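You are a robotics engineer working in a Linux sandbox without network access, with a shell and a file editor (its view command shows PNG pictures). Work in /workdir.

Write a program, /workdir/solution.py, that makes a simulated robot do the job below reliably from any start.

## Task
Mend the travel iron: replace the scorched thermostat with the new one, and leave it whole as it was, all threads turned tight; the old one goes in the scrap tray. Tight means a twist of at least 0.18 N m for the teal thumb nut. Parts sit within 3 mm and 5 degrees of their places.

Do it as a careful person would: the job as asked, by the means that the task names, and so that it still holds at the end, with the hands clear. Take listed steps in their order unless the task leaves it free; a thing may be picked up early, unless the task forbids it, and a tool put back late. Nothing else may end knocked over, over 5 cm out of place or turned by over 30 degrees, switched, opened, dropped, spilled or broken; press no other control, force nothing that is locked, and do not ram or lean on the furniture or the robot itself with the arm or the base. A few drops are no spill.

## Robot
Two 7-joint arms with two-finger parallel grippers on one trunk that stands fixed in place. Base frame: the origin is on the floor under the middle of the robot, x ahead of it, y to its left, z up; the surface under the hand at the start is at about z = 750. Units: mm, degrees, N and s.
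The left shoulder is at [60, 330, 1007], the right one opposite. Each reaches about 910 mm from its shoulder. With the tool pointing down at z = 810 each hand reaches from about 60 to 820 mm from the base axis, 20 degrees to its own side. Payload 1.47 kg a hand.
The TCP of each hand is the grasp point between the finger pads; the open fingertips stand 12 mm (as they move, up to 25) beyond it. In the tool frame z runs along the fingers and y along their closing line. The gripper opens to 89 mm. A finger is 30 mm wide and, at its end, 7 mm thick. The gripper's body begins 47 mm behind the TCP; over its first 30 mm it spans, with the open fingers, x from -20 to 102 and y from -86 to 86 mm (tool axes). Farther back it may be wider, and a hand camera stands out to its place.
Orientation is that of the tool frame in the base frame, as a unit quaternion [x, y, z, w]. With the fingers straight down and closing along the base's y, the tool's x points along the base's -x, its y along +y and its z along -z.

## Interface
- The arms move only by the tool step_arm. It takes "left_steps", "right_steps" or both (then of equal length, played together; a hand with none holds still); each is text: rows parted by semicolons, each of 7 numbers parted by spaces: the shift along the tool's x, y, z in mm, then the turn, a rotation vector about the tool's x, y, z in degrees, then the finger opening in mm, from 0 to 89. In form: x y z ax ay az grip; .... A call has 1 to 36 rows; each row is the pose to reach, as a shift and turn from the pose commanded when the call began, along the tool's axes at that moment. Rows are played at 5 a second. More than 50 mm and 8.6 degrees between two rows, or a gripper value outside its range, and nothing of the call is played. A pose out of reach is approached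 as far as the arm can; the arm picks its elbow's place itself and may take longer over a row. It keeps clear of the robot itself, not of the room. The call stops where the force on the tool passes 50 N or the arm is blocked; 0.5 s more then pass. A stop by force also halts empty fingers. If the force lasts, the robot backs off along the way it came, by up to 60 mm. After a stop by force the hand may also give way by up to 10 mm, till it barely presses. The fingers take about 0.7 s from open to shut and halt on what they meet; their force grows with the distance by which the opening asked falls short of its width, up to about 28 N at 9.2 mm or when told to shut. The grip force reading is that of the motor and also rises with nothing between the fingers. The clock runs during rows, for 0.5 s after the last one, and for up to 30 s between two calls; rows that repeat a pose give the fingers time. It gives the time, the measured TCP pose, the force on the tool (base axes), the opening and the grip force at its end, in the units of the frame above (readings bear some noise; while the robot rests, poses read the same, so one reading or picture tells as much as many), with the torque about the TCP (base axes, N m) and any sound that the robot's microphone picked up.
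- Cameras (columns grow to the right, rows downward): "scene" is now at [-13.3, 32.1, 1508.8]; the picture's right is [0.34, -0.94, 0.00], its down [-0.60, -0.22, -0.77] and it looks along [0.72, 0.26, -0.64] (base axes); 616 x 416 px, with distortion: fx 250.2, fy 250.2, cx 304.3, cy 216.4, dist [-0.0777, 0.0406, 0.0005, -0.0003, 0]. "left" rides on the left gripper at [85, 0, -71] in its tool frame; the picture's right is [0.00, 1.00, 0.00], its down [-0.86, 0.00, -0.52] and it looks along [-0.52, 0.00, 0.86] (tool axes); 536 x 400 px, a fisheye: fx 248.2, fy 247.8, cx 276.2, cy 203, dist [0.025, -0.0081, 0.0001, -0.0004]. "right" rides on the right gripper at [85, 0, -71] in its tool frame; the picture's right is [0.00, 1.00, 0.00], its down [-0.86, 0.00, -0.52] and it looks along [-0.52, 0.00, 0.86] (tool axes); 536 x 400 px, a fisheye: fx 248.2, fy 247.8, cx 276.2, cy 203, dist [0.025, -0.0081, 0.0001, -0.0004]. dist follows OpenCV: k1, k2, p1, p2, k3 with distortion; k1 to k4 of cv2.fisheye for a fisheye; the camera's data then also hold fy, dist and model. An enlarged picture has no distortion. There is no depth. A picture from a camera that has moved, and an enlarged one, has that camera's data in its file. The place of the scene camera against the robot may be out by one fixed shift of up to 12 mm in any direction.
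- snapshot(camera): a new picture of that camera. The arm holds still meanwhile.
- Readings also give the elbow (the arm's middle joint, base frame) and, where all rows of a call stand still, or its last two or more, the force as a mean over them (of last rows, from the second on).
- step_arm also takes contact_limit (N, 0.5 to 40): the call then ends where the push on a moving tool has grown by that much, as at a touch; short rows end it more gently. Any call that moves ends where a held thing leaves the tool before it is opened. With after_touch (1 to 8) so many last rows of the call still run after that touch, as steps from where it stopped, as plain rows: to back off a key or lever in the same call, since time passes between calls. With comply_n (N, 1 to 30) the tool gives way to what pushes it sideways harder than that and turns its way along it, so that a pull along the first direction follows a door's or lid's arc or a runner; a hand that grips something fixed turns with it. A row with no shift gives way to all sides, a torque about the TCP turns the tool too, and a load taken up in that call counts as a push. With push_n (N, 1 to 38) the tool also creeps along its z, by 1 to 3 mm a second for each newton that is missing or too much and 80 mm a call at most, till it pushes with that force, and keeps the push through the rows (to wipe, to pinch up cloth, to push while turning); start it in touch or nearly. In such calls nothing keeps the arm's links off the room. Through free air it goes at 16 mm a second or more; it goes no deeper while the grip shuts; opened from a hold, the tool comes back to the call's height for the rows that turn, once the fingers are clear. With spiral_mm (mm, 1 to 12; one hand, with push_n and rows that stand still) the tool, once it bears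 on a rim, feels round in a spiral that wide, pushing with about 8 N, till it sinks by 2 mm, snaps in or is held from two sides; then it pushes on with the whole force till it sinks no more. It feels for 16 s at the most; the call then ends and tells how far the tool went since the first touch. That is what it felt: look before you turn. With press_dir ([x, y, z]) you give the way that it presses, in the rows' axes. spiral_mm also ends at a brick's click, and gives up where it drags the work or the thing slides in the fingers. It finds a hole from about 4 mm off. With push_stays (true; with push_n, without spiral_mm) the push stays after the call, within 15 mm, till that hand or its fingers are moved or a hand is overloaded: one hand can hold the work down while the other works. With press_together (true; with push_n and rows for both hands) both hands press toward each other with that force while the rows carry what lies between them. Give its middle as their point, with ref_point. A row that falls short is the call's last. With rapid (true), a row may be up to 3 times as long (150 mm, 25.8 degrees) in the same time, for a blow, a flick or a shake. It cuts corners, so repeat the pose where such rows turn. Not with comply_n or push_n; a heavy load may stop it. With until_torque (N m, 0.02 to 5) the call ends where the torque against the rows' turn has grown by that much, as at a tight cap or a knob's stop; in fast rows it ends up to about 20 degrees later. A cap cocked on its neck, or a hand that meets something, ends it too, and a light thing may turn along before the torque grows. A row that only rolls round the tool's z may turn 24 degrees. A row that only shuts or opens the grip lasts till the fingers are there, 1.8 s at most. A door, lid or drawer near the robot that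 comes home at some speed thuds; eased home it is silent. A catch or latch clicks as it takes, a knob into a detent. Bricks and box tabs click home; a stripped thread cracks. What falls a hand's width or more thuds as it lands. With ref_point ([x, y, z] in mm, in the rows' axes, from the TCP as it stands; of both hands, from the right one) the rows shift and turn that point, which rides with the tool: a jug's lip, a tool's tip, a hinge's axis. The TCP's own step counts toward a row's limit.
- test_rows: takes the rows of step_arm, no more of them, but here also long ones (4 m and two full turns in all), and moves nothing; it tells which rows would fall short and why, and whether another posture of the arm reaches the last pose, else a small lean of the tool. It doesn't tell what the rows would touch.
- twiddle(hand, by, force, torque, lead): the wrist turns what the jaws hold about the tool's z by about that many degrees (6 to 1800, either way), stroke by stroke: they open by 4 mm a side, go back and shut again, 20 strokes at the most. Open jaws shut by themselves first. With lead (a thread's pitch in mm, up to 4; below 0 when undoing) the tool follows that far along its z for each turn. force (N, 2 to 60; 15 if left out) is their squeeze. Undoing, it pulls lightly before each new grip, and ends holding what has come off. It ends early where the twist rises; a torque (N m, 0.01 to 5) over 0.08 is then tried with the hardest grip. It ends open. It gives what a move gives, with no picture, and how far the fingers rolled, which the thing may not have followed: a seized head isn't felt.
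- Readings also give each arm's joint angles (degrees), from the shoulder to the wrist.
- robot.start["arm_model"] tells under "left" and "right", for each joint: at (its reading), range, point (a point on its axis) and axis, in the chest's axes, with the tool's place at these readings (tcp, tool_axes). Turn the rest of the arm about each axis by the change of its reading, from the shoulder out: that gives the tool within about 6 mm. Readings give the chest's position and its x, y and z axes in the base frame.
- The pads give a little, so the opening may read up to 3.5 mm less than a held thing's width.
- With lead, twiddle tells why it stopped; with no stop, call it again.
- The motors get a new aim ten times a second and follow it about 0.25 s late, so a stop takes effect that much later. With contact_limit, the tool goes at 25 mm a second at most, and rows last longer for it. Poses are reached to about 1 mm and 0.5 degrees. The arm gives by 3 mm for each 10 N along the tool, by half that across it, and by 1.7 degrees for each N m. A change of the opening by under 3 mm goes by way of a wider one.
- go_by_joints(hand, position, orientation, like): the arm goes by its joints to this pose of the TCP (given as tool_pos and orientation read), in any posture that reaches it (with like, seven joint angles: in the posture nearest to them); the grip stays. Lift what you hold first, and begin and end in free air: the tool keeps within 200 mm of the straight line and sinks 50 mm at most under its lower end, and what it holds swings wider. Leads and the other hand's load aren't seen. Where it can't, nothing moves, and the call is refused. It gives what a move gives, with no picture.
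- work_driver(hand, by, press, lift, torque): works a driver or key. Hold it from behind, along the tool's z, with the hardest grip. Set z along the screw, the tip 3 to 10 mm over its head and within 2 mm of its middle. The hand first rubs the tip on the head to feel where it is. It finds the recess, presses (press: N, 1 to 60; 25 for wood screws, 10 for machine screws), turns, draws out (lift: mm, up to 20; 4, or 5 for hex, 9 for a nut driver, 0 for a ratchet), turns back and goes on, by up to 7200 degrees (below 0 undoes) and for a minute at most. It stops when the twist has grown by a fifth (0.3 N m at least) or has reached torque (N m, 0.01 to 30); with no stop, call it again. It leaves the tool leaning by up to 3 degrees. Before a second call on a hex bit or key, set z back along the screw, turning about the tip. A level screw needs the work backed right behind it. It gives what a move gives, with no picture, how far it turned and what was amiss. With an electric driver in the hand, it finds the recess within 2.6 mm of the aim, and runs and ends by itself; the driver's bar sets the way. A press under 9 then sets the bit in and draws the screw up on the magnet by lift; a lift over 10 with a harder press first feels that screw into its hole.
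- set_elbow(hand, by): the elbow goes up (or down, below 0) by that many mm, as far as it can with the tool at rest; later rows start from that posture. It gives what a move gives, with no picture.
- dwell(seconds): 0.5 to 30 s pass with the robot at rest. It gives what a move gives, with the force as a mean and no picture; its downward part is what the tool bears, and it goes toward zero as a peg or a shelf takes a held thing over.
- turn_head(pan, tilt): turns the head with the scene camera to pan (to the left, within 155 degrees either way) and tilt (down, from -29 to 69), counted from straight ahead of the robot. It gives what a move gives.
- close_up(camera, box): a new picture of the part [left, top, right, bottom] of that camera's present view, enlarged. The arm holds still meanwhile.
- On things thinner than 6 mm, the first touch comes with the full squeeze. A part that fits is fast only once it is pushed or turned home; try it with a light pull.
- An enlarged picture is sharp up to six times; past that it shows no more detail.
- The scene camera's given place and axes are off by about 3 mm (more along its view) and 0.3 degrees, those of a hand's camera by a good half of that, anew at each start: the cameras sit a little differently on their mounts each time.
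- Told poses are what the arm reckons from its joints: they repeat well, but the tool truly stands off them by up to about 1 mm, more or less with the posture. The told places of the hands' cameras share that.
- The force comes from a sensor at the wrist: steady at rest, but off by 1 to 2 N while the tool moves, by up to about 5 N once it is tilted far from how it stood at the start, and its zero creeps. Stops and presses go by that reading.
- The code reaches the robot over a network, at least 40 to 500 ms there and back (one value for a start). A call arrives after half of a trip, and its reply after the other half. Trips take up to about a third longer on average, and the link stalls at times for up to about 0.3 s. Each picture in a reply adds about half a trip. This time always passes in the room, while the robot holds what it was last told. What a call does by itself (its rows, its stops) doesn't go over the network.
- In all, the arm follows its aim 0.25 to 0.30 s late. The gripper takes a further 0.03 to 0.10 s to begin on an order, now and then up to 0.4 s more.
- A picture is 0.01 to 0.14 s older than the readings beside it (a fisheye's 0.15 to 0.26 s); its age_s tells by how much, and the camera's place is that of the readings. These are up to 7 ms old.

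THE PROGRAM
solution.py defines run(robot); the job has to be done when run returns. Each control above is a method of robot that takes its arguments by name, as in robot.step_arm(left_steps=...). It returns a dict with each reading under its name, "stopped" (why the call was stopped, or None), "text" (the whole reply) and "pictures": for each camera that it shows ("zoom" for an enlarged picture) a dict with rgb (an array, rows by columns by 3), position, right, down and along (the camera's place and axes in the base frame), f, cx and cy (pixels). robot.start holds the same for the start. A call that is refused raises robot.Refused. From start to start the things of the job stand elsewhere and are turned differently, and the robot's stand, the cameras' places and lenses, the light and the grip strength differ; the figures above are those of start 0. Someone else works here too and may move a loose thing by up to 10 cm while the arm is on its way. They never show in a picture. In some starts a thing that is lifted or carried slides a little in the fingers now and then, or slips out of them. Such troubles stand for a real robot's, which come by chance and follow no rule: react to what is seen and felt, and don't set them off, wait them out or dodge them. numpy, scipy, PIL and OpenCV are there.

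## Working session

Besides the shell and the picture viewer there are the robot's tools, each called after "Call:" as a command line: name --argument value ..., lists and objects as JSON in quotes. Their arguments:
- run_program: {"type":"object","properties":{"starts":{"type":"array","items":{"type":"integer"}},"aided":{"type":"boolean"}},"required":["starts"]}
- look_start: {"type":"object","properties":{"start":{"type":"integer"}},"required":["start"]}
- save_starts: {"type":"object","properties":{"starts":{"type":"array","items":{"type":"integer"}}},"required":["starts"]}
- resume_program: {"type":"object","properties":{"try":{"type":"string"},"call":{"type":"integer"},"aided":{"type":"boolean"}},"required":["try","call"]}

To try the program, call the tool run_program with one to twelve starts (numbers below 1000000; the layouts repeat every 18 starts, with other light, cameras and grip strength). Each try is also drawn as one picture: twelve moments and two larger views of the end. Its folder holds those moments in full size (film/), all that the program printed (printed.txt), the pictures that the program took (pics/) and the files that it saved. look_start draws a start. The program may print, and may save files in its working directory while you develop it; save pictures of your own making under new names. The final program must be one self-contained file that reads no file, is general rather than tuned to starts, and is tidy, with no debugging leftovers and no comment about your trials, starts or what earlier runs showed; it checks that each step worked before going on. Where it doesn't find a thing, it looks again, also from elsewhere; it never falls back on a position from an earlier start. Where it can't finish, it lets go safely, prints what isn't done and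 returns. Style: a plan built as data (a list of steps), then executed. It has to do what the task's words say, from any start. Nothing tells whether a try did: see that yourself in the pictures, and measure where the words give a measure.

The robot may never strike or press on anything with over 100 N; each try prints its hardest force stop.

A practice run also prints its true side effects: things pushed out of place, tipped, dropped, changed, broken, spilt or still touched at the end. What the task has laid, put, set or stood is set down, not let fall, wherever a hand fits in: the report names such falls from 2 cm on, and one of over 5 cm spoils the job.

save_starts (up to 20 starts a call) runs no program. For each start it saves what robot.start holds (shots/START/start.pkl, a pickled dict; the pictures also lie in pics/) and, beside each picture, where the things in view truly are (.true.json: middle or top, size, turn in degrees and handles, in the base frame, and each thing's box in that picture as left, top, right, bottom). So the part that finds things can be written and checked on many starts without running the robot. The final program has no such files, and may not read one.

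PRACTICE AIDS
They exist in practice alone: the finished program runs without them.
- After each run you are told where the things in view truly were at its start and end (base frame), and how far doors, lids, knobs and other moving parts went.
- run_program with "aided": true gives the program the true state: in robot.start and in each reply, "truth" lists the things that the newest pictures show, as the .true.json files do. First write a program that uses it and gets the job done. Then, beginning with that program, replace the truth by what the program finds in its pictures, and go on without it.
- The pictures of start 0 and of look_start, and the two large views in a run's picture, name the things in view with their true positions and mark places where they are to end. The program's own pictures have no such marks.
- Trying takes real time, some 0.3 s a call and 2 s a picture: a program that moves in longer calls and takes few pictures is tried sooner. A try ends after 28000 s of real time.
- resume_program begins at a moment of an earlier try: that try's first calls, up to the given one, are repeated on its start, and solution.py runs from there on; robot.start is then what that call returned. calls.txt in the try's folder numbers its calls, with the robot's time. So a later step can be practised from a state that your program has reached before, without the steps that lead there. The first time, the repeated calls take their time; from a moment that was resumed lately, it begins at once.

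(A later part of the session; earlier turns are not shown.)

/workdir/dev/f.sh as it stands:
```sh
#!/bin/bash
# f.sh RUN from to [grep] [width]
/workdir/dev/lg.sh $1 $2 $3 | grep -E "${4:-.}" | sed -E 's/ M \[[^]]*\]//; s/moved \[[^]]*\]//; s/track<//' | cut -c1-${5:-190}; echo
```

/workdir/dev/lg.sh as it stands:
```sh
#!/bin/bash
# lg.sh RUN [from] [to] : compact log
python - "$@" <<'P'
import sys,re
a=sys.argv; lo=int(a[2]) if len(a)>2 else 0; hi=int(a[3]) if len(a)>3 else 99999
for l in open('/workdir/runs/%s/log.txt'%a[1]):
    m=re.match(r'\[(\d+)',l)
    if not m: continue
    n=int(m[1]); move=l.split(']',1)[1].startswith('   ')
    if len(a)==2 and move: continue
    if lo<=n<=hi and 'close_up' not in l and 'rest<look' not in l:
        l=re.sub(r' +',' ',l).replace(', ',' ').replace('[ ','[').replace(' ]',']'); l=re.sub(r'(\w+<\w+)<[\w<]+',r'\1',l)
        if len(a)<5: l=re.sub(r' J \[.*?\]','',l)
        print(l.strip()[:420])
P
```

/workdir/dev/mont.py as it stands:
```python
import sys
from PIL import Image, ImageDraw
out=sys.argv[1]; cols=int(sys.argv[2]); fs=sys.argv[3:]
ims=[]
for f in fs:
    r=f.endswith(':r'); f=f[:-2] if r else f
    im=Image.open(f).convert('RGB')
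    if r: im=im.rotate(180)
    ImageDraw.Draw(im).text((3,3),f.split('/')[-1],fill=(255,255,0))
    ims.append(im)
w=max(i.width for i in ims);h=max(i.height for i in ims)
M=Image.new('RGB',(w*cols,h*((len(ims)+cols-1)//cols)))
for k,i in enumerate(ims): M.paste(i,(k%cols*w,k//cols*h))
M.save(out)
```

Call:
run_program --starts '[2,3,4,5,6]' --aided true

```text
start 2: the program ran to its end; ended at 557 s after 342 calls; force stops 0; side effects: none; picture: runs/016_start2/film.png
truly, at the start (base frame, mm): new thermostat middle [591.0, -13.0, 770.0], turned 118.0 degrees; teal iron skirt middle [693.0, 202.0, 780.0], turned -90.0 degrees; grey heat wheel middle [693.0, 180.0, 805.0], turned -90.0 degrees; blue water tank middle [693.0, 243.0, 814.0], turned -90.0 degrees; white iron handle middle [693.0, 183.0, 828.0], turned -90.0 degrees; teal thumb nut middle [693.0, 232.0, 867.0], turned -90.0 degrees; scrap tray top [714.0, 13.0, 754.0], turned -158.0 degrees
truly, at the end (base frame, mm): new thermostat middle [520.0, 0.0, 770.0], turned 0.0 degrees; teal iron skirt middle [693.0, 202.0, 780.0], turned -90.0 degrees; grey heat wheel middle [693.0, 180.0, 805.0], turned -90.0 degrees; white iron handle middle [693.0, 183.0, 828.0], turned -90.0 degrees; teal thumb nut middle [693.0, 232.0, 867.0], turned -90.0 degrees; scrap tray top [714.0, 13.0, 754.0], turned -158.0 degrees; scrap tray middle [714.0, 13.0, 762.0], turned -158.0 degrees; iron soleplate middle [693.0, 202.0, 813.0], turned -90.0 degrees
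Trying again: TOPPLED.
Trying again: TOPPLED.
Trying again: the new thermostat is not where it should be.
Trying again: the new thermostat is not in the fingers as it was.
The iron is mended.

start 3: the program ran to its end; ended at 709 s after 354 calls; force stops 0; side effects: none; picture: runs/016_start3/film.png
truly, at the start (base frame, mm): new thermostat middle [657.0, -37.0, 770.0], turned 79.0 degrees; teal iron skirt middle [643.0, 152.0, 780.0], turned -90.0 degrees; grey heat wheel middle [643.0, 130.0, 805.0], turned -90.0 degrees; blue water tank middle [643.0, 193.0, 814.0], turned -90.0 degrees; white iron handle middle [643.0, 133.0, 828.0], turned -90.0 degrees; teal thumb nut middle [643.0, 182.0, 867.0], turned -90.0 degrees; scrap tray top [763.0, -100.0, 754.0], turned -90.0 degrees
truly, at the end (base frame, mm): new thermostat middle [657.0, -37.0, 770.0], turned 79.0 degrees; teal iron skirt middle [643.0, 154.0, 780.0], turned -89.0 degrees; grey heat wheel middle [644.0, 132.0, 805.0], turned -89.0 degrees; blue water tank middle [643.0, 195.0, 814.0], turned -89.0 degrees; white iron handle middle [644.0, 135.0, 828.0], turned -89.0 degrees; teal thumb nut middle [601.0, 551.0, 759.0], turned 76.0 degrees; scrap tray top [763.0, -100.0, 754.0], turned -90.0 degrees; iron soleplate middle [643.0, 154.0, 813.0], turned -89.0 degrees
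Trying again: TOPPLED.
Trying again: the fingers did not shut on the thumb nut.
Trying again: the thumb nut is not in the fingers as it was.
The iron is mended.

start 4: the program ran to its end; ended at 959 s after 416 calls; force stops 0; side effects: none; picture: runs/016_start4/film.png
truly, at the start (base frame, mm): new thermostat middle [698.0, -103.0, 770.0], turned -28.0 degrees; teal iron skirt middle [693.0, 152.0, 780.0], turned -90.0 degrees; grey heat wheel middle [693.0, 130.0, 805.0], turned -90.0 degrees; white iron handle middle [693.0, 133.0, 828.0], turned -90.0 degrees; teal thumb nut middle [693.0, 182.0, 867.0], turned -90.0 degrees; scrap tray top [586.0, -123.0, 754.0], turned -120.0 degrees; scrap tray middle [586.0, -123.0, 762.0], turned -120.0 degrees
truly, at the end (base frame, mm): new thermostat middle [704.0, -98.0, 770.0], turned -41.0 degrees; teal iron skirt middle [693.0, 153.0, 780.0], turned -89.0 degrees; grey heat wheel middle [694.0, 131.0, 805.0], turned -89.0 degrees; blue water tank middle [693.0, 195.0, 814.0], turned -89.0 degrees; white iron handle middle [581.0, -297.0, 766.0], turned 29.0 degrees; teal thumb nut middle [660.0, 550.0, 759.0], turned 90.0 degrees; scrap tray top [584.0, -122.0, 754.0], turned -120.0 degrees
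Trying again: TOPPLED.
Trying again: the left arm stopped on its way: out of reach.
Trying again: the fingers met something at the handle.
Trying again: the fingers met something at the handle.
Trying again: the fingers met something at the handle.
Trying again: the handle did not come to rest where it should.
Trying again: the left arm stopped on its way: out of reach.
Trying again: the fingers met something at the handle.
Stopped: it went wrong too often. Not done: topple handle; topple handle.

start 5: the program ran to its end; ended at 592 s after 275 calls; force stops 0; side effects: none; picture: runs/016_start5/film.png
truly, at the start (base frame, mm): new thermostat middle [426.0, 11.0, 770.0], turned 41.0 degrees; teal iron skirt middle [593.0, 202.0, 780.0], turned -90.0 degrees; grey heat wheel middle [593.0, 180.0, 805.0], turned -90.0 degrees; blue water tank middle [593.0, 243.0, 814.0], turned -90.0 degrees; white iron handle middle [593.0, 183.0, 828.0], turned -90.0 degrees; teal thumb nut middle [593.0, 232.0, 867.0], turned -90.0 degrees; scrap tray top [529.0, -90.0, 754.0], turned 99.0 degrees; scrap tray middle [529.0, -90.0, 762.0], turned 99.0 degrees; iron soleplate middle [593.0, 202.0, 813.0], turned -90.0 degrees
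truly, at the end (base frame, mm): new thermostat middle [426.0, 11.0, 770.0], turned 41.0 degrees; teal iron skirt middle [593.0, 203.0, 781.0], turned -89.0 degrees; grey heat wheel middle [593.0, 181.0, 805.0], turned -89.0 degrees; blue water tank middle [590.0, 500.0, 766.0], turned -89.0 degrees; white iron handle middle [490.0, 650.0, 767.0], turned -90.0 degrees; teal thumb nut middle [560.0, 601.0, 759.0], turned 89.0 degrees; scrap tray top [529.0, -90.0, 754.0], turned 99.0 degrees; iron soleplate middle [593.0, 203.0, 813.0], turned -89.0 degrees; leaflet middle [865.0, 182.0, 883.0], turned -89.0 degrees
Trying again: TOPPLED.
Trying again: TOPPLED.
The iron is mended.

start 6: the program ran to its end; ended at 1018 s after 457 calls; force stops 0; side effects: none; picture: runs/016_start6/film.png
truly, at the start (base frame, mm): new thermostat middle [624.0, -52.0, 770.0], turned 168.0 degrees; teal iron skirt middle [643.0, 102.0, 780.0], turned -90.0 degrees; grey heat wheel middle [643.0, 80.0, 805.0], turned -90.0 degrees; blue water tank middle [643.0, 143.0, 814.0], turned -90.0 degrees; white iron handle middle [643.0, 83.0, 828.0], turned -90.0 degrees; teal thumb nut middle [643.0, 132.0, 867.0], turned -90.0 degrees; scrap tray top [650.0, -153.0, 754.0], turned 93.0 degrees; iron soleplate middle [643.0, 102.0, 813.0], turned -90.0 degrees
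truly, at the end (base frame, mm): new thermostat middle [624.0, -52.0, 770.0], turned 168.0 degrees; teal iron skirt middle [643.0, 103.0, 781.0], turned -89.0 degrees; grey heat wheel middle [641.0, 298.0, 757.0], turned -105.0 degrees; blue water tank middle [640.0, 398.0, 766.0], turned -89.0 degrees; white iron handle middle [521.0, 570.0, 767.0], turned -90.0 degrees; teal thumb nut middle [610.0, 499.0, 759.0], turned 88.0 degrees; scrap tray top [650.0, -153.0, 754.0], turned 93.0 degrees; iron soleplate middle [643.0, 103.0, 813.0], turned -89.0 degrees; leaflet middle [854.0, 5.0, 883.0], turned -85.0 degrees
Trying again: TOPPLED.
Trying again: the left arm stopped on its way: out of reach.
Trying again: TOPPLED.
Trying again: the left arm stopped on its way: out of reach.
The iron is mended.
```

```bash
cd /workdir; cat > dev/ev.sh <<'EOF'
#!/bin/bash
# ev.sh RUN from [to]: events
/workdir/dev/f.sh $1 $2 ${3:-9999} 'EXAMINE|MISHAP|ROUTE|LOWER|STOP.*reach' 260 | sed -E 's/([0-9])\.[0-9]+([] ])/\1\2/g; s/([0-9])\.([] ])/\1\2/g; s/ cpu.*//' | cut -c1-150
EOF
chmod +x dev/ev.sh; sed -i 's|sed -E .s/(\[0-9\])\\.\[0-9\]+|sed -E '"'"'s/q 0\\./q ./; s/([0-9])\\.[0-9]+|' dev/ev.sh; dev/ev.sh 016_start2 36; dev/ev.sh 016_start3 64; dev/ev.sh 016_start4 90
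```

```text
[39 56] ROUTE new thermostat left grip [0 -14 29 19 -19 88] to [619 480 760 -69 -69 69] True
[62 104] LOWER new thermostat True off [0 -1 -0 -0 -0 0] F [-0 -1 0]
[66 108] MISHAP ('TOPPLED',)
[90 149] EXAMINE new thermostat [604 477 768] q .88 [619 479 760 -69 -69 69]
[96 161] ROUTE new thermostat left grip [0 -14 29 19 -19 88] to [520 0 749 -0 -0 -90] True
[119 203] LOWER new thermostat True off [0 0 0 0 0 0] F [0 -0 0]
[123 207] ROUTE new thermostat left grip [0 0 33 0 0 180] to [520 0 749 -0 -0 -90] True
[148 245] LOWER new thermostat True off [0 0 0 -0 0 -0] F [0 0 -0]
[152 249] ROUTE new thermostat left grip [0 0 33 0 0 180] to [600 480 749 -0 -0 -90] True
[174 286] MISHAP ('TOPPLED',)
[197 319] EXAMINE new thermostat [582 522 768] q .93 [587 526 766 92 50 -92]
[203 331] ROUTE new thermostat left grip [-13 0 25 96 -0 -151] to [520 0 749 0 0 -30] True
[209 341] MISHAP ('the new thermostat is not where it should be',)
[234 376] EXAMINE new thermostat [642 478 768] q .91 [646 483 766 92 51 -92]
[240 389] ROUTE new thermostat left grip [-13 0 27 85 -0 -158] to [520 0 749 0 0 -30] True
[253 409] MISHAP ('the new thermostat is not in the fingers as it was',)
[282 460] EXAMINE new thermostat [624 531 768] q .88 [629 536 766 91 52 -91]
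[288 472] ROUTE new thermostat left grip [-13 0 25 96 -0 -151] to [520 0 749 0 0 -30] True
[314 516] LOWER new thermostat True off [0 -0 0 0 -0 0] F [0 -1 0]
[318 520] ROUTE new thermostat left grip [0 0 33 0 0 90] to [520 0 749 0 0 0] True
[338 553] LOWER new thermostat True off [0 -0 0 -0 0 -0] F [0 0 0]

[68 268] LOWER thumb nut True off [0 -0 0 0 0 0] F [0 0 0]
[72 271] ROUTE thumb nut left grip [-12 0 30 0 -25 0] to [558 430 762 -127 0 127] True
[95 302] LOWER thumb nut True off [0 -0 -0 -0 0 0] F [1 0 -0]
[99 305] MISHAP ('TOPPLED',)
[125 345] EXAMINE thumb nut [556 431 757] q .87 [559 427 761 83 -54 -88]
[131 356] ROUTE thumb nut left grip [-12 0 30 0 -25 0] to [500 0 749 0 0 0] True
[140 371] MISHAP ('the fingers did not shut on the thumb nut',)
[165 413] EXAMINE thumb nut [615 457 757] q .85 [617 452 761 -118 -8 129]
[171 424] ROUTE thumb nut left grip [-14 0 30 0 -33 0] to [500 0 749 0 0 0] True
[191 460] LOWER thumb nut True off [-0 -0 0 0 0 -0] F [0 -0 0]
[195 464] ROUTE thumb nut left grip [0 0 27 0 0 0] to [600 550 749 0 0 90] True
[216 498] LOWER thumb nut True off [0 -0 -0 -0 0 -0] F [0 -0 0]
[220 502] ROUTE thumb nut left grip [-12 0 30 0 -25 0] to [558 430 762 -127 0 127] True
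[239 530] LOWER thumb nut True off [0 -0 -0 -0 0 0] F [0 -0 -0]
[243 533] ROUTE thumb nut left grip [-16 0 -8 -0 -115 -0] to [550 430 766 -180 0 0] True
[256 550] MISHAP ('the thumb nut is not in the fingers as it was',)
[289 606] EXAMINE thumb nut [565 383 757] q .78 [552 374 762 -22 87 22]
[295 618] ROUTE thumb nut left grip [-16 0 25 96 -0 -151] to [500 0 749 0 0 -30] True
[324 661] LOWER thumb nut True off [-0 0 0 0 -0 0] F [0 -0 0]
[328 665] ROUTE thumb nut left grip [0 0 27 0 0 60] to [600 550 749 0 0 90] True
[350 705] LOWER thumb nut True off [0 -0 -0 0 -0 0] F [0 -0 0]

[96 323] LOWER handle True off [0 -0 0 0 -0 -0] F [0 -0 -0]
[100 327] ROUTE handle left grip [-52 0 64 0 0 0] to [616 439 724 -22 5 148] True
[117 356] MISHAP ('TOPPLED',)
[124 371] MISHAP ('the left arm stopped on its way: out of reach',)
[150 413] EXAMINE handle [547 378 779] q .92 [579 319 768 62 -84 -78]
[156 439] ROUTE handle left grip [-102 23 32 -44 44 81] to [719 -196 724 -8 15 59] True
[166 459] MISHAP ('the fingers met something at the handle',)
[192 500] EXAMINE handle [548 378 779] q .89 [580 318 768 63 -83 -79]
[198 526] ROUTE handle left grip [-102 23 30 -50 50 79] to [713 -260 724 -4 16 29] True
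[208 546] MISHAP ('the fingers met something at the handle',)
[234 588] EXAMINE handle [548 377 779] q .91 [580 318 768 63 -84 -79]
[240 613] ROUTE handle left grip [-102 23 32 -44 44 81] to [719 -196 724 -8 15 59] True
[250 634] MISHAP ('the fingers met something at the handle',)
[276 674] EXAMINE handle [549 377 779] q .89 [581 318 765 60 -81 -81]
[282 687] ROUTE handle left grip [-102 23 30 -50 50 79] to [713 -260 724 -4 16 29] True
[307 738] LOWER handle False off [-3 -0 12 -0 -0 -0] F [1 -1 -0]
[310 741] LOWER handle False off [-2 0 11 0 -0 0] F [2 -1 0]
[310 741] MISHAP ('the handle did not come to rest where it should',)
[325 778] MISHAP ('the left arm stopped on its way: out of reach',)
[354 828] EXAMINE handle [618 -48 779] q .95 [644 -137 794 -111 56 -31]
[360 857] ROUTE handle left grip [-102 -23 7 90 90 -52] to [522 -298 765 -29 110 -110] False
[379 893] LOWER handle True off [-0 -1 0 0 0 -0] F [0 -0 -0]
[383 897] ROUTE handle right grip [-102 -23 32 44 44 -81] to [700 -268 724 13 13 -89] True
[408 943] MISHAP ('the fingers met something at the handle',)
```

```bash
cd /workdir && dev/f.sh 016_start2 197 209 'FIT.*therm|go<' 170; dev/f.sh 016_start2 244 253 . 190;  dev/f.sh 016_start3 99 140 'nut|grasp' 190; dev/f.sh 016_start3 247 256 . 190
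```

```text
[197 319] FIT examine<hunt thermostat q 0.93 tint 0.82 n 6/3 mid [576.81 510.31 766.12] yaw 59.5 tilt 90.0  ERR [-0.19 -0.69 -0.88] yaw 109.0 tilt 90
[198 326] go<travel l [677.6 265.5 889.5] yaw 110.6 lean 0.2 F [0.3 0.2 -0.3] w 88.8 g 0.0
[199 327] go<travel l [693.5 231.9 888.8] yaw 89.9 lean 0.3 F [0.3 0.2 -0.2] w 88.8 g 0.1
[200 329] go<travel l [693.6 231.7 918.4] yaw 89.9 lean 0.3 F [0.4 0.1 -0.1] w 88.8 g 0.0
[205 334] go<travel l [693.6 231.7 918.5] yaw 89.9 lean 0.2 F [0.6 0.1 -0.1] w 35.5 g 0.1
[206 339] go<travel l [562.8 488.2 824.8] yaw 57.1 lean 24.8 F [-0.3 0.0 0.2] w 35.5 g 0.0
[207 340] go<travel l [562.8 488.3 823.7] yaw 57.0 lean 24.8 F [-0.4 0.1 0.1] w 35.5 g 0.1
[209 341] FIT refresh thermostat q -0.00 tint 0.00 n 1/1 mid [576.81 510.12 766.12] yaw 56.7 tilt 90.0  ERR [-59.19 43.12 -0.88] yaw 46.0 tilt 90
[209 341] FIT refresh thermostat q -0.00 tint 0.00 n 6/1 mid [576.81 510.12 766.12] yaw 56.7 tilt 90.0  ERR [-59.19 43.12 -0.88] yaw 46.0 tilt 90

[244 397] go<travel l [619.6 437.7 819.2] yaw 58.1 lean 32.8 F [-0.7 0.3 0.1] w 36.0 g 0.1
[246 398] FIT refresh thermostat q 1.00 tint 0.66 n 1/1 mid [637.24 467.93 766.12] yaw 45.0 tilt 90.0  ERR [1.24 0.93 -0.88] yaw 46.0 tilt 90
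[247 399] go<settle l [619.0 438.7 820.0] yaw 58.0 lean 32.9 F [-0.5 0.3 -0.1] w 36.0 g 0.0
[248 400] rest<settle l [619.0 438.6 819.9] yaw 58.1 lean 32.8 F [-0.5 0.3 0.1] w 36.0 g 0.0
[249 404] feel<grasp l [632.4 461.8 779.6] yaw 58.0 lean 32.9 F [-0.6 0.2 0.1] w 36.0 g 0.0 {'contact_limit': 6}
[250 405] grip<grasp l [632.4 461.6 779.8] yaw 57.9 lean 33.2 F [-0.6 0.2 0.3] w 22.1 g 28.2
[251 408] feel<pick l [632.6 461.1 827.4] yaw 57.9 lean 33.2 F [-0.6 0.1 -0.2] w 22.1 g 28.0 {'contact_limit': 15}
[253 409] FIT check_hold thermostat q 0.44 tint 0.15 n 1/1 mid [636.65 467.73 813.89] yaw 71.1 tilt 90.6  ERR [0.65 -0.27 -1.11] yaw 132.0 tilt 90
[253 409] FIT check_hold thermostat q 0.44 tint 0.15 n 6/1 mid [636.65 467.73 813.89] yaw 71.1 tilt 90.6  ERR [0.65 -0.27 -1.11] yaw 132.0 tilt 90
[253 409] MISHAP ('the new thermostat is not in the fingers as it was',)

[99 305] FIT refresh nut q 1.00 tint 0.90 n 1/1 mid [550.51 426.76 762.84] yaw -3.4 tilt 90.0  ERR [0.51 -0.24 -0.16] yaw 99.0 tilt 88
[125 345] FIT examine<hunt nut q 0.74 tint 0.81 n 4/3 mid [550.3 427.05 762.84] yaw -177.4 tilt 90.0  ERR [0.3 0.05 -0.16] yaw 99.0 tilt 88
[125 345] FIT examine<hunt nut q 0.87 tint 0.82 n 9/3 mid [550.46 427.06 762.47] yaw -91.4 tilt 86.8  ERR [0.46 0.06 -0.53] yaw 99.0 tilt 88
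[125 345] EXAMINE thumb nut [556.79 431.59 757.89] q 0.87 [559.15 427.06 761.99 83.5 -54.53 -88.24] cpu 2.6
[131 356] STEP 3 topple thumb nut
[131 356] ROUTE thumb nut left grip [-12.06 0. 30.07 0. -25. 0.] to [500. 0. 749.19 0. 0. 0.] True cpu 0.4
[132 358] grip<grasp l [642.5 181.1 919.4] yaw 90.2 lean 0.2 F [0.6 0.0 -0.2] w 41.0 g 0.0
[136 365] FIT refresh nut q 0.97 tint 0.89 n 1/1 mid [551.04 426.82 762.47] yaw -173.7 tilt 86.8  ERR [1.04 -0.18 -0.53] yaw 99.0 tilt 88
[139 370] feel<grasp l [530.7 426.8 775.7] yaw -178.6 lean 62.0 F [1.1 -0.5 -0.7] w 41.0 g 0.0 {'contact_limit': 6}
[140 371] grip<grasp l [530.6 426.8 775.8] yaw -178.6 lean 62.0 F [1.0 -0.5 -0.8] w 0.0 g 17.8
[140 371] MISHAP ('the fingers did not shut on the thumb nut',)

[247 539] go<travel l [586.3 429.9 823.3] yaw 179.6 lean 24.8 F [0.3 0.0 -0.5] w 40.2 g 0.1
[249 540] FIT refresh nut q 0.93 tint 0.91 n 1/1 mid [549.43 430.44 762.84] yaw 3.6 tilt 90.0  ERR [0.43 -0.56 -0.16] yaw 98.0 tilt 88
[250 541] go<settle l [586.2 429.8 823.0] yaw 179.6 lean 25.0 F [0.4 -0.1 -0.4] w 40.2 g 0.1
[251 542] rest<settle l [586.2 429.8 823.0] yaw 179.6 lean 25.0 F [0.5 0.1 -0.2] w 40.2 g 0.1
[252 545] feel<grasp l [565.9 429.8 778.8] yaw 179.6 lean 25.0 F [0.5 0.0 0.2] w 40.2 g 0.0 {'contact_limit': 6}
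[253 546] grip<grasp l [565.9 430.6 779.2] yaw 179.6 lean 25.0 F [0.4 -0.1 0.3] w 26.1 g 27.5
[254 550] feel<pick l [565.8 430.5 828.0] yaw 179.6 lean 25.0 F [0.6 -0.1 -0.1] w 26.1 g 27.7 {'contact_limit': 15}
[256 550] FIT check_hold nut q 0.38 tint 0.13 n 1/1 mid [549.35 430.65 811.33] yaw -177.0 tilt 88.7  ERR [0.35 -0.35 0.33] yaw 97.0 tilt 88
[256 550] FIT check_hold nut q 0.38 tint 0.13 n 6/1 mid [549.26 430.65 811.3] yaw -177.0 tilt 88.6  ERR [0.26 -0.35 0.3] yaw 97.0 tilt 88
[256 550] MISHAP ('the thumb nut is not in the fingers as it was',)
```

```bash
cd /workdir && dev/lg.sh 016_start4 115 124 J | grep ' l ' | sed -E 's/ M \[[^]]*\]//' | cut -c1-330; dev/f.sh 016_start4 150 166 'handle|feel' 250; dev/f.sh 016_start4 286 325 'handle|feel' 220; dev/ev.sh 016_start5 140; dev/ev.sh 016_start6 160
```

```text
[115 352] go<travel l [572.5 383.2 803.5] yaw -90.0 lean 54.8 F [-0.5 1.0 0.2] w 24.8 g 27.6 J [-26 17 18 136 171 27 -91]
[116 354] grip<step l [572.5 383.1 803.5] yaw -90.0 lean 54.8 F [-0.3 1.2 0.1] w 88.8 g 0.4 J [-26 17 18 136 171 27 -91]
[117 356] go<step l [514.6 383.0 843.5] yaw -90.0 lean 54.7 F [-0.1 1.3 0.6] w 88.8 g 0.2 J [-27 0 19 148 165 24 -81]
[118 357] rest<let_go l [515.0 383.0 843.5] yaw -90.0 lean 54.8 F [-0.1 1.3 0.5] w 88.8 g 0.0 J [-27 1 19 148 165 24 -81]
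[119 358] grip<let_go l [515.0 383.1 843.5] yaw -90.0 lean 54.8 F [-0.3 1.3 0.7] w 88.8 g 0.1 J [-27 1 19 148 165 24 -81]
[120 360] feel<back_off l [514.6 383.0 879.3] yaw -90.0 lean 54.7 F [-0.7 1.3 0.4] w 88.8 g 0.1 J [-26 -6 19 147 160 18 -73] {'contact_limit': 15}
[123 367] go<travel l [458.1 567.9 879.9] yaw 45.0 lean 18.3 F [-0.1 0.3 0.0] w 88.8 g 0.1 J [-38 -2 5 140 21 28 173]
[124 371] go<travel l [440.1 624.4 879.7] yaw 84.2 lean 6.7 F [-0.3 -0.1 -0.5] w 88.8 g 0.0 J [-149 -94 70 121 90 108 176]
[150 413] FIT examine<hunt handle q 0.83 tint 0.99 n 8/3 mid [563.91 375.38 765.46] yaw -106.3 tilt 90.0  ERR [-0.09 0.38 -0.54] yaw 74.0 tilt 93
[150 413] FIT examine<hunt handle q 0.92 tint 1.00 n 9/3 mid [564.12 375.02 766.5] yaw -106.2 tilt 93.5  ERR [0.12 0.02 0.5] yaw 74.0 tilt 93
[150 413] EXAMINE handle [547.04 378.96 779.46] q 0.92 [579.18 319.49 768.72 62.74 -84.14 -78.66] cpu 15.0
[156 439] STEP 4 topple handle
[156 439] ROUTE handle left grip [-102.25 23.71 32.42 -44.43 44.43 81.82] to [719.12 -196.89 724.15 -8.9 15.41 59.54] True cpu 0.2
[163 454] FIT refresh handle q 0.93 tint 0.77 n 1/1 mid [564.17 375.26 766.5] yaw -105.6 tilt 93.5  ERR [0.17 0.26 0.5] yaw 74.0 tilt 93
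[166 459] feel<grasp l [566.1 430.1 805.5] yaw -15.4 lean 36.7 F [0.1 -0.3 3.4] w 41.2 g 1.0 {'contact_limit': 6} STOP
[166 459] MISHAP ('the fingers met something at the handle',)

[288 700] FIT refresh handle q 0.74 tint 0.83 n 1/1 mid [566.27 373.39 765.46] yaw -105.4 tilt 90.0  ERR [0.27 -0.61 -0.54] yaw 74.0 tilt 93
[288 700] FIT refresh handle q 0.77 tint 0.83 n 6/1 mid [566.17 373.41 765.46] yaw -105.6 tilt 90.0  ERR [0.17 -0.59 -0.54] yaw 74.0 tilt 93
[291 707] feel<grasp l [580.1 424.9 788.7] yaw -15.8 lean 25.0 F [0.2 -0.1 0.0] w 42.0 g 0.0 {'contact_limit': 6}
[293 711] feel<pick l [580.0 424.7 836.7] yaw -15.8 lean 24.9 F [0.3 0.2 -0.5] w 27.5 g 28.3 {'contact_limit': 15}
[295 712] FIT check_hold handle q 0.77 tint 0.79 n 1/1 mid [566.68 373.7 813.72] yaw -105.9 tilt 93.2  ERR [0.68 -0.3 -0.28] yaw 74.0 tilt 93
[295 712] FIT check_hold handle q 0.78 tint 0.79 n 6/1 mid [566.65 373.73 813.74] yaw -105.9 tilt 93.2  ERR [0.65 -0.27 -0.26] yaw 74.0 tilt 93
[295 712] FIT check_hold<pick handle q 0.63 tint 0.79 n 1/1 mid [565.97 374.18 812.93] yaw -104.9 tilt 90.0  ERR [-0.03 0.18 -1.07] yaw 74.0 tilt 93
[295 712] WAY handle [[580 425 837] [569 282 837] [558 138 861] [567 -3 876] [596 -144 889] [625 -285 837] [625 -285 837]] spare 53 cpu 0.1
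[302 732] FIT check_hold handle q 0.93 tint 0.77 n 1/1 mid [677.49 -280.45 824.42] yaw 29.6 tilt 17.0  ERR [-0.51 -0.45 0.42] yaw -150.0 tilt 17
[302 732] FIT check_hold<hover handle q 0.92 tint 0.77 n 1/1 mid [677.35 -280.28 824.45] yaw 29.6 tilt 17.0  ERR [-0.65 -0.28 0.45] yaw -150.0 tilt 17
[305 737] feel<lower l [624.1 -284.7 794.9] yaw 156.0 lean 69.5 F [1.5 -1.7 -0.2] w 27.5 g 27.7 {'contact_limit': 2.5} STOP
[307 738] FIT check_hold handle q 0.89 tint 0.78 n 1/1 mid [680.14 -280.4 779.83] yaw 29.9 tilt 16.9  ERR [0.14 -0.4 -0.17] yaw -150.0 tilt 17
[307 738] FIT check_hold<lower handle q 0.87 tint 0.78 n 1/1 mid [680.05 -280.27 779.86] yaw 29.8 tilt 16.9  ERR [0.05 -0.27 -0.14] yaw -150.0 tilt 17
[307 738] LOWER handle False off [-3.75 -0.5 12.12 -0.13 -0.06 -0.2] F [1.6 -1.8 -0.5]
[308 740] feel<lower l [624.7 -284.3 793.2] yaw 155.1 lean 68.9 F [2.0 -1.5 0.4] w 27.5 g 27.8 {'contact_limit': 5} STOP
[310 741] FIT check_hold handle q 0.90 tint 0.79 n 1/1 mid [680.6 -279.86 778.84] yaw 30.2 tilt 16.5  ERR [-0.4 -0.86 -0.16] yaw -150.0 tilt 17
[310 741] FIT check_hold<lower handle q 0.87 tint 0.79 n 1/1 mid [680.5 -279.71 778.9] yaw 30.1 tilt 16.6  ERR [-0.5 -0.71 -0.1] yaw -150.0 tilt 17
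[310 741] LOWER handle False off [-2.67 0.16 11.67 0.15 -0.38 0.1] F [2.2 -1.7 0.9]
[310 741] MISHAP ('the handle did not come to rest where it should',)
[312 748] feel<back_off l [624.9 -283.7 871.0] yaw 155.7 lean 69.5 F [2.6 -1.4 -1.1] w 27.5 g 27.6 {'contact_limit': 15}
[313 749] feel<back_off l [625.0 -283.7 878.9] yaw 155.7 lean 69.6 F [2.2 -1.0 -1.1] w 27.5 g 28.1 {'contact_limit': 15}
[313 749] WAY handle [[625 -284 831] [630 -281 831] [635 -278 831] [640 -274 831] [645 -271 831] [650 -268 831] [654 -264 831] [654 -264 831]] spare 44 cpu 0.0
[316 755] feel<lay_aside l [654.1 -264.9 794.3] yaw 156.1 lean 69.5 F [2.3 -1.5 -0.1] w 27.5 g 28.1 {'contact_limit': 2.5} STOP
[317 757] feel<lay_aside l [654.1 -264.3 792.3] yaw 155.6 lean 69.0 F [2.7 -1.5 2.0] w 27.5 g 27.7 {'contact_limit': 5} STOP
[319 763] feel<back_off l [654.0 -263.8 871.0] yaw 156.4 lean 69.6 F [2.4 -1.1 -0.9] w 41.5 g 0.2 {'contact_limit': 15}
[320 764] feel<back_off l [653.9 -263.7 879.1] yaw 156.4 lean 69.6 F [2.1 -0.9 -1.0] w 41.5 g 0.2 {'contact_limit': 15}

[143 384] MISHAP ('TOPPLED',)
[171 421] EXAMINE water tank [552 512 765] q .83 [551 516 749 0 -0 -75]
[177 442] ROUTE water tank left grip [-12 0 32 0 0 180] to [590 488 749 0 0 90] True
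[197 476] LOWER water tank True off [0 -0 -0 -0 -0 -0] F [0 -0 0]
[201 479] ROUTE water tank left grip [-12 0 32 0 0 0] to [500 468 749 0 0 90] True
[218 508] MISHAP ('TOPPLED',)
[244 545] EXAMINE water tank [564 449 765] q .87 [563 441 749 -0 0 101]
[250 557] ROUTE water tank left grip [-12 0 32 0 0 0] to [590 488 749 0 0 90] True
[271 588] LOWER water tank True off [0 -0 0 0 -0 0] F [-0 -0 0]

[177 482] LOWER heat wheel True off [0 -0 0 0 0 0] F [-0 -0 0]
[181 486] ROUTE heat wheel left grip [-7 0 29 0 -25 0] to [557 380 767 -127 0 127] True
[201 526] LOWER heat wheel True off [0 -0 0 -0 0 -0] F [0 -0 0]
[205 530] MISHAP ('TOPPLED',)
[234 578] EXAMINE heat wheel [558 393 756] q .97 [542 386 767 -0 90 0]
[240 591] ROUTE heat wheel left grip [-11 0 25 96 -0 -151] to [500 0 749 0 0 -30] True
[261 633] LOWER heat wheel True off [0 0 0 -0 -0 0] F [0 -0 0]
[265 637] ROUTE heat wheel left grip [0 0 27 0 0 30] to [640 300 749 0 0 90] True
[281 674] MISHAP ('the left arm stopped on its way: out of reach',)
[310 725] EXAMINE heat wheel [630 301 756] q .93 [628 300 749 0 -0 92]
[316 738] ROUTE heat wheel left grip [0 0 27 0 0 0] to [640 300 749 0 0 91] True
[335 770] LOWER heat wheel True off [-0 -0 -0 -0 0 0] F [0 -0 -0]
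[339 775] ROUTE water tank left grip [-0 0 28 38 0 175] to [565 380 774 -0 -90 -0] True
[360 817] LOWER water tank True off [-0 -0 -0 0 0 0] F [0 -0 -0]
[364 821] MISHAP ('TOPPLED',)
[372 844] MISHAP ('the left arm stopped on its way: out of reach',)
[400 892] EXAMINE water tank [559 386 765] q .78 [565 379 774 0 -90 0]
[406 917] ROUTE water tank left grip [-0 0 28 38 0 175] to [521 -50 749 0 0 180] True
[427 962] LOWER water tank True off [-0 -0 0 0 0 0] F [0 0 0]
[431 967] ROUTE water tank left grip [-12 0 32 0 0 0] to [640 388 749 0 0 91] True
[453 1013] LOWER water tank True off [-0 0 1 0 -0 0] F [0 0 0]
```

```bash
cd /workdir && j() { dev/lg.sh $1 $2 $3 J | grep ' [lr] \[' | grep -E "${4:-.}" | sed -E 's/ F \[.* J / J /; s/\{.*\}//' | cut -c1-200; }; j 016_start4 293 305 'go<|feel'; j 016_start6 240 281 'go<tr|feel'; j 016_start6 339 372 'go<tr|feel';  j 016_start3 72 95 'feel'; j 016_start3 171 191 feel; j 016_start2 39 120 feel; python dev/mont.py /tmp/a.png 3 runs/016_start2/f0253_thermostat.jpg runs/016_start3/f0256_nut.jpg runs/016_start4/f0163_handle.jpg
```

```text
[293 711] feel<pick l [580.0 424.7 836.7] yaw -15.8 lean 24.9 J [-14 13 4 132 39 16 118] 
[296 719] go<travel l [560.5 185.7 852.4] yaw -93.0 lean 37.2 J [-14 11 31 134 76 12 37]
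[297 724] go<travel l [575.4 -49.4 875.1] yaw -153.8 lean 52.6 J [5 29 36 110 110 6 -55]
[298 728] go<travel l [620.4 -272.9 836.8] yaw 160.3 lean 68.8 J [36 62 17 63 114 16 -116]
[299 729] go<travel l [622.5 -284.5 837.4] yaw 156.0 lean 69.8 J [37 64 16 60 112 17 -117]
[300 730] go<travel l [621.8 -284.3 839.4] yaw 156.0 lean 69.7 J [37 64 16 60 112 17 -117]
[303 733] go<settle l [624.6 -284.6 831.9] yaw 156.2 lean 69.9 J [38 65 16 59 112 17 -117]
[305 737] feel<lower l [624.1 -284.7 794.9] yaw 156.0 lean 69.5 J [38 70 16 55 114 18 -120]  STOP
[242 594] go<travel l [642.8 133.6 911.6] yaw 90.1 lean 0.1 J [-2 34 28 83 -17 67 -61]
[243 598] go<travel l [588.5 386.8 824.0] yaw -179.7 lean 25.1 J [-9 42 5 80 -5 84 -2]
[244 600] go<travel l [588.3 386.9 821.8] yaw -179.9 lean 25.0 J [-9 42 5 80 -5 83 -2]
[249 607] feel<grasp l [569.2 387.5 778.9] yaw -179.9 lean 25.0 J [-11 42 7 88 -7 76 -2] 
[251 612] feel<pick l [569.1 387.1 826.9] yaw -179.4 lean 25.0 J [-11 38 7 86 -6 81 -2] 
[254 620] go<travel l [552.4 134.4 826.7] yaw 166.5 lean 32.4 J [-20 19 44 137 41 -1 -40]
[255 624] go<travel l [489.0 6.0 826.6] yaw 153.5 lean 65.4 J [-4 57 52 142 16 -76 -40]
[256 625] go<travel l [489.3 6.3 834.1] yaw 153.5 lean 65.2 J [-6 56 54 142 18 -76 -42]
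[261 633] feel<lower l [489.0 6.7 776.4] yaw 153.2 lean 65.8 J [0 66 45 137 10 -81 -40]  STOP
[267 641] go<travel l [451.1 28.7 809.2] yaw 153.2 lean 65.8 J [-3 60 48 148 13 -86 -38]
[268 646] go<travel l [481.8 10.7 819.8] yaw -81.3 lean 24.6 J [-12 76 88 112 79 -75 24]
[269 650] go<travel l [500.3 0.8 806.7] yaw -0.1 lean 0.1 J [12 77 76 59 108 -85 68]
[270 651] go<travel l [500.4 -0.2 823.8] yaw -0.3 lean 0.2 J [13 75 74 57 111 -85 67]
[275 658] feel<grasp l [500.9 1.1 776.3] yaw 0.2 lean 0.1 J [12 78 72 60 110 -81 68] 
[277 664] feel<pick l [500.9 0.9 824.2] yaw 0.2 lean 0.1 J [13 74 74 57 112 -85 67] 
[280 671] go<travel l [568.6 250.1 824.0] yaw 86.5 lean 0.2 J [-21 63 64 75 124 -75 130]
[281 674] go<travel l [629.4 299.6 822.9] yaw 118.5 lean 0.4 J [-4 79 60 23 122 -89 134]
[341 778] go<travel l [640.3 299.4 821.3] yaw 91.1 lean 0.3 J [-18 34 25 99 -18 52 -75]
[342 783] go<travel l [647.8 383.8 833.8] yaw -133.1 lean 19.5 J [-17 34 6 93 18 58 27]
[343 786] go<travel l [649.9 409.8 828.9] yaw -90.3 lean 25.0 J [-16 38 0 88 27 64 60]
[344 787] go<travel l [649.5 409.6 821.7] yaw -90.3 lean 25.0 J [-16 38 0 88 27 63 60]
[349 795] feel<grasp l [650.0 387.8 778.0] yaw -89.8 lean 25.0 J [-14 42 1 91 28 57 59] 
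[351 801] feel<pick l [649.7 387.6 826.5] yaw -89.8 lean 25.0 J [-14 37 0 90 27 62 61] 
[354 807] go<travel l [537.2 379.5 826.6] yaw 179.6 lean 64.8 J [-8 8 0 151 169 44 -176]
[355 808] go<travel l [537.4 379.8 832.5] yaw 179.9 lean 64.9 J [-8 7 0 151 168 43 -175]
[360 817] feel<lower l [537.3 379.8 773.6] yaw 179.8 lean 64.9 J [-2 19 -7 150 169 54 -175]  STOP
[367 829] feel<back_off l [494.0 380.2 871.2] yaw 179.9 lean 64.9 J [-2 -8 -8 159 166 36 -174] 
[368 831] feel<back_off l [493.7 380.4 878.9] yaw 179.9 lean 64.9 J [-2 -10 -8 159 165 34 -173] 
[371 838] go<travel l [464.3 509.6 879.1] yaw -50.6 lean 34.5 J [12 -10 -34 152 59 8 55]
[372 844] go<travel l [436.2 635.8 879.7] yaw 84.5 lean 5.8 J [30 87 -106 119 85 102 175]
[82 283] feel<grasp l [609.7 539.4 779.1] yaw 90.0 lean 24.9 J [-13 34 -2 104 -37 41 -76] 
[84 287] feel<pick l [609.4 538.3 827.8] yaw 90.1 lean 24.9 J [-14 29 0 104 -35 46 -79] 
[95 302] feel<lower l [528.2 430.1 774.5] yaw -179.5 lean 65.1 J [12 58 -34 145 -17 -89 24]  STOP
[179 438] feel<grasp l [589.6 451.4 778.0] yaw -177.6 lean 52.3 J [-16 38 -7 140 -25 -52 8] 
[181 442] feel<pick l [589.7 451.7 826.7] yaw -177.6 lean 52.3 J [-17 28 -7 143 -29 -45 11] 
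[191 460] feel<lower l [482.4 -0.6 779.3] yaw -0.9 lean 34.7 J [98 40 -50 134 21 0 -141]  STOP
[49 78] feel<grasp l [601.7 -8.3 779.0] yaw -152.6 lean 25.0 J [19 62 12 54 9 80 51] 
[51 84] feel<pick l [601.4 -8.5 826.8] yaw -152.7 lean 25.0 J [19 58 12 53 10 84 52] 
[62 104] feel<lower l [590.6 480.1 773.7] yaw -179.6 lean 65.9 J [-47 53 19 136 -26 -64 -18]  STOP
[69 115] feel<back_off l [546.8 480.3 871.5] yaw -179.4 lean 65.9 J [-53 29 21 151 -31 -59 -8] 
[70 116] feel<back_off l [546.3 480.0 879.3] yaw -179.6 lean 65.9 J [-54 27 21 151 -32 -58 -7] 
[104 176] feel<grasp l [591.0 479.4 774.6] yaw 179.9 lean 65.0 J [-42 51 14 136 -26 -64 -13] 
[106 180] feel<pick l [590.2 480.5 823.0] yaw 179.9 lean 65.0 J [-43 41 15 140 -27 -60 -10] 
[119 203] feel<lower l [506.2 -0.3 779.2] yaw 0.2 lean 25.1 J [88 38 -46 125 30 12 -156]  STOP
```

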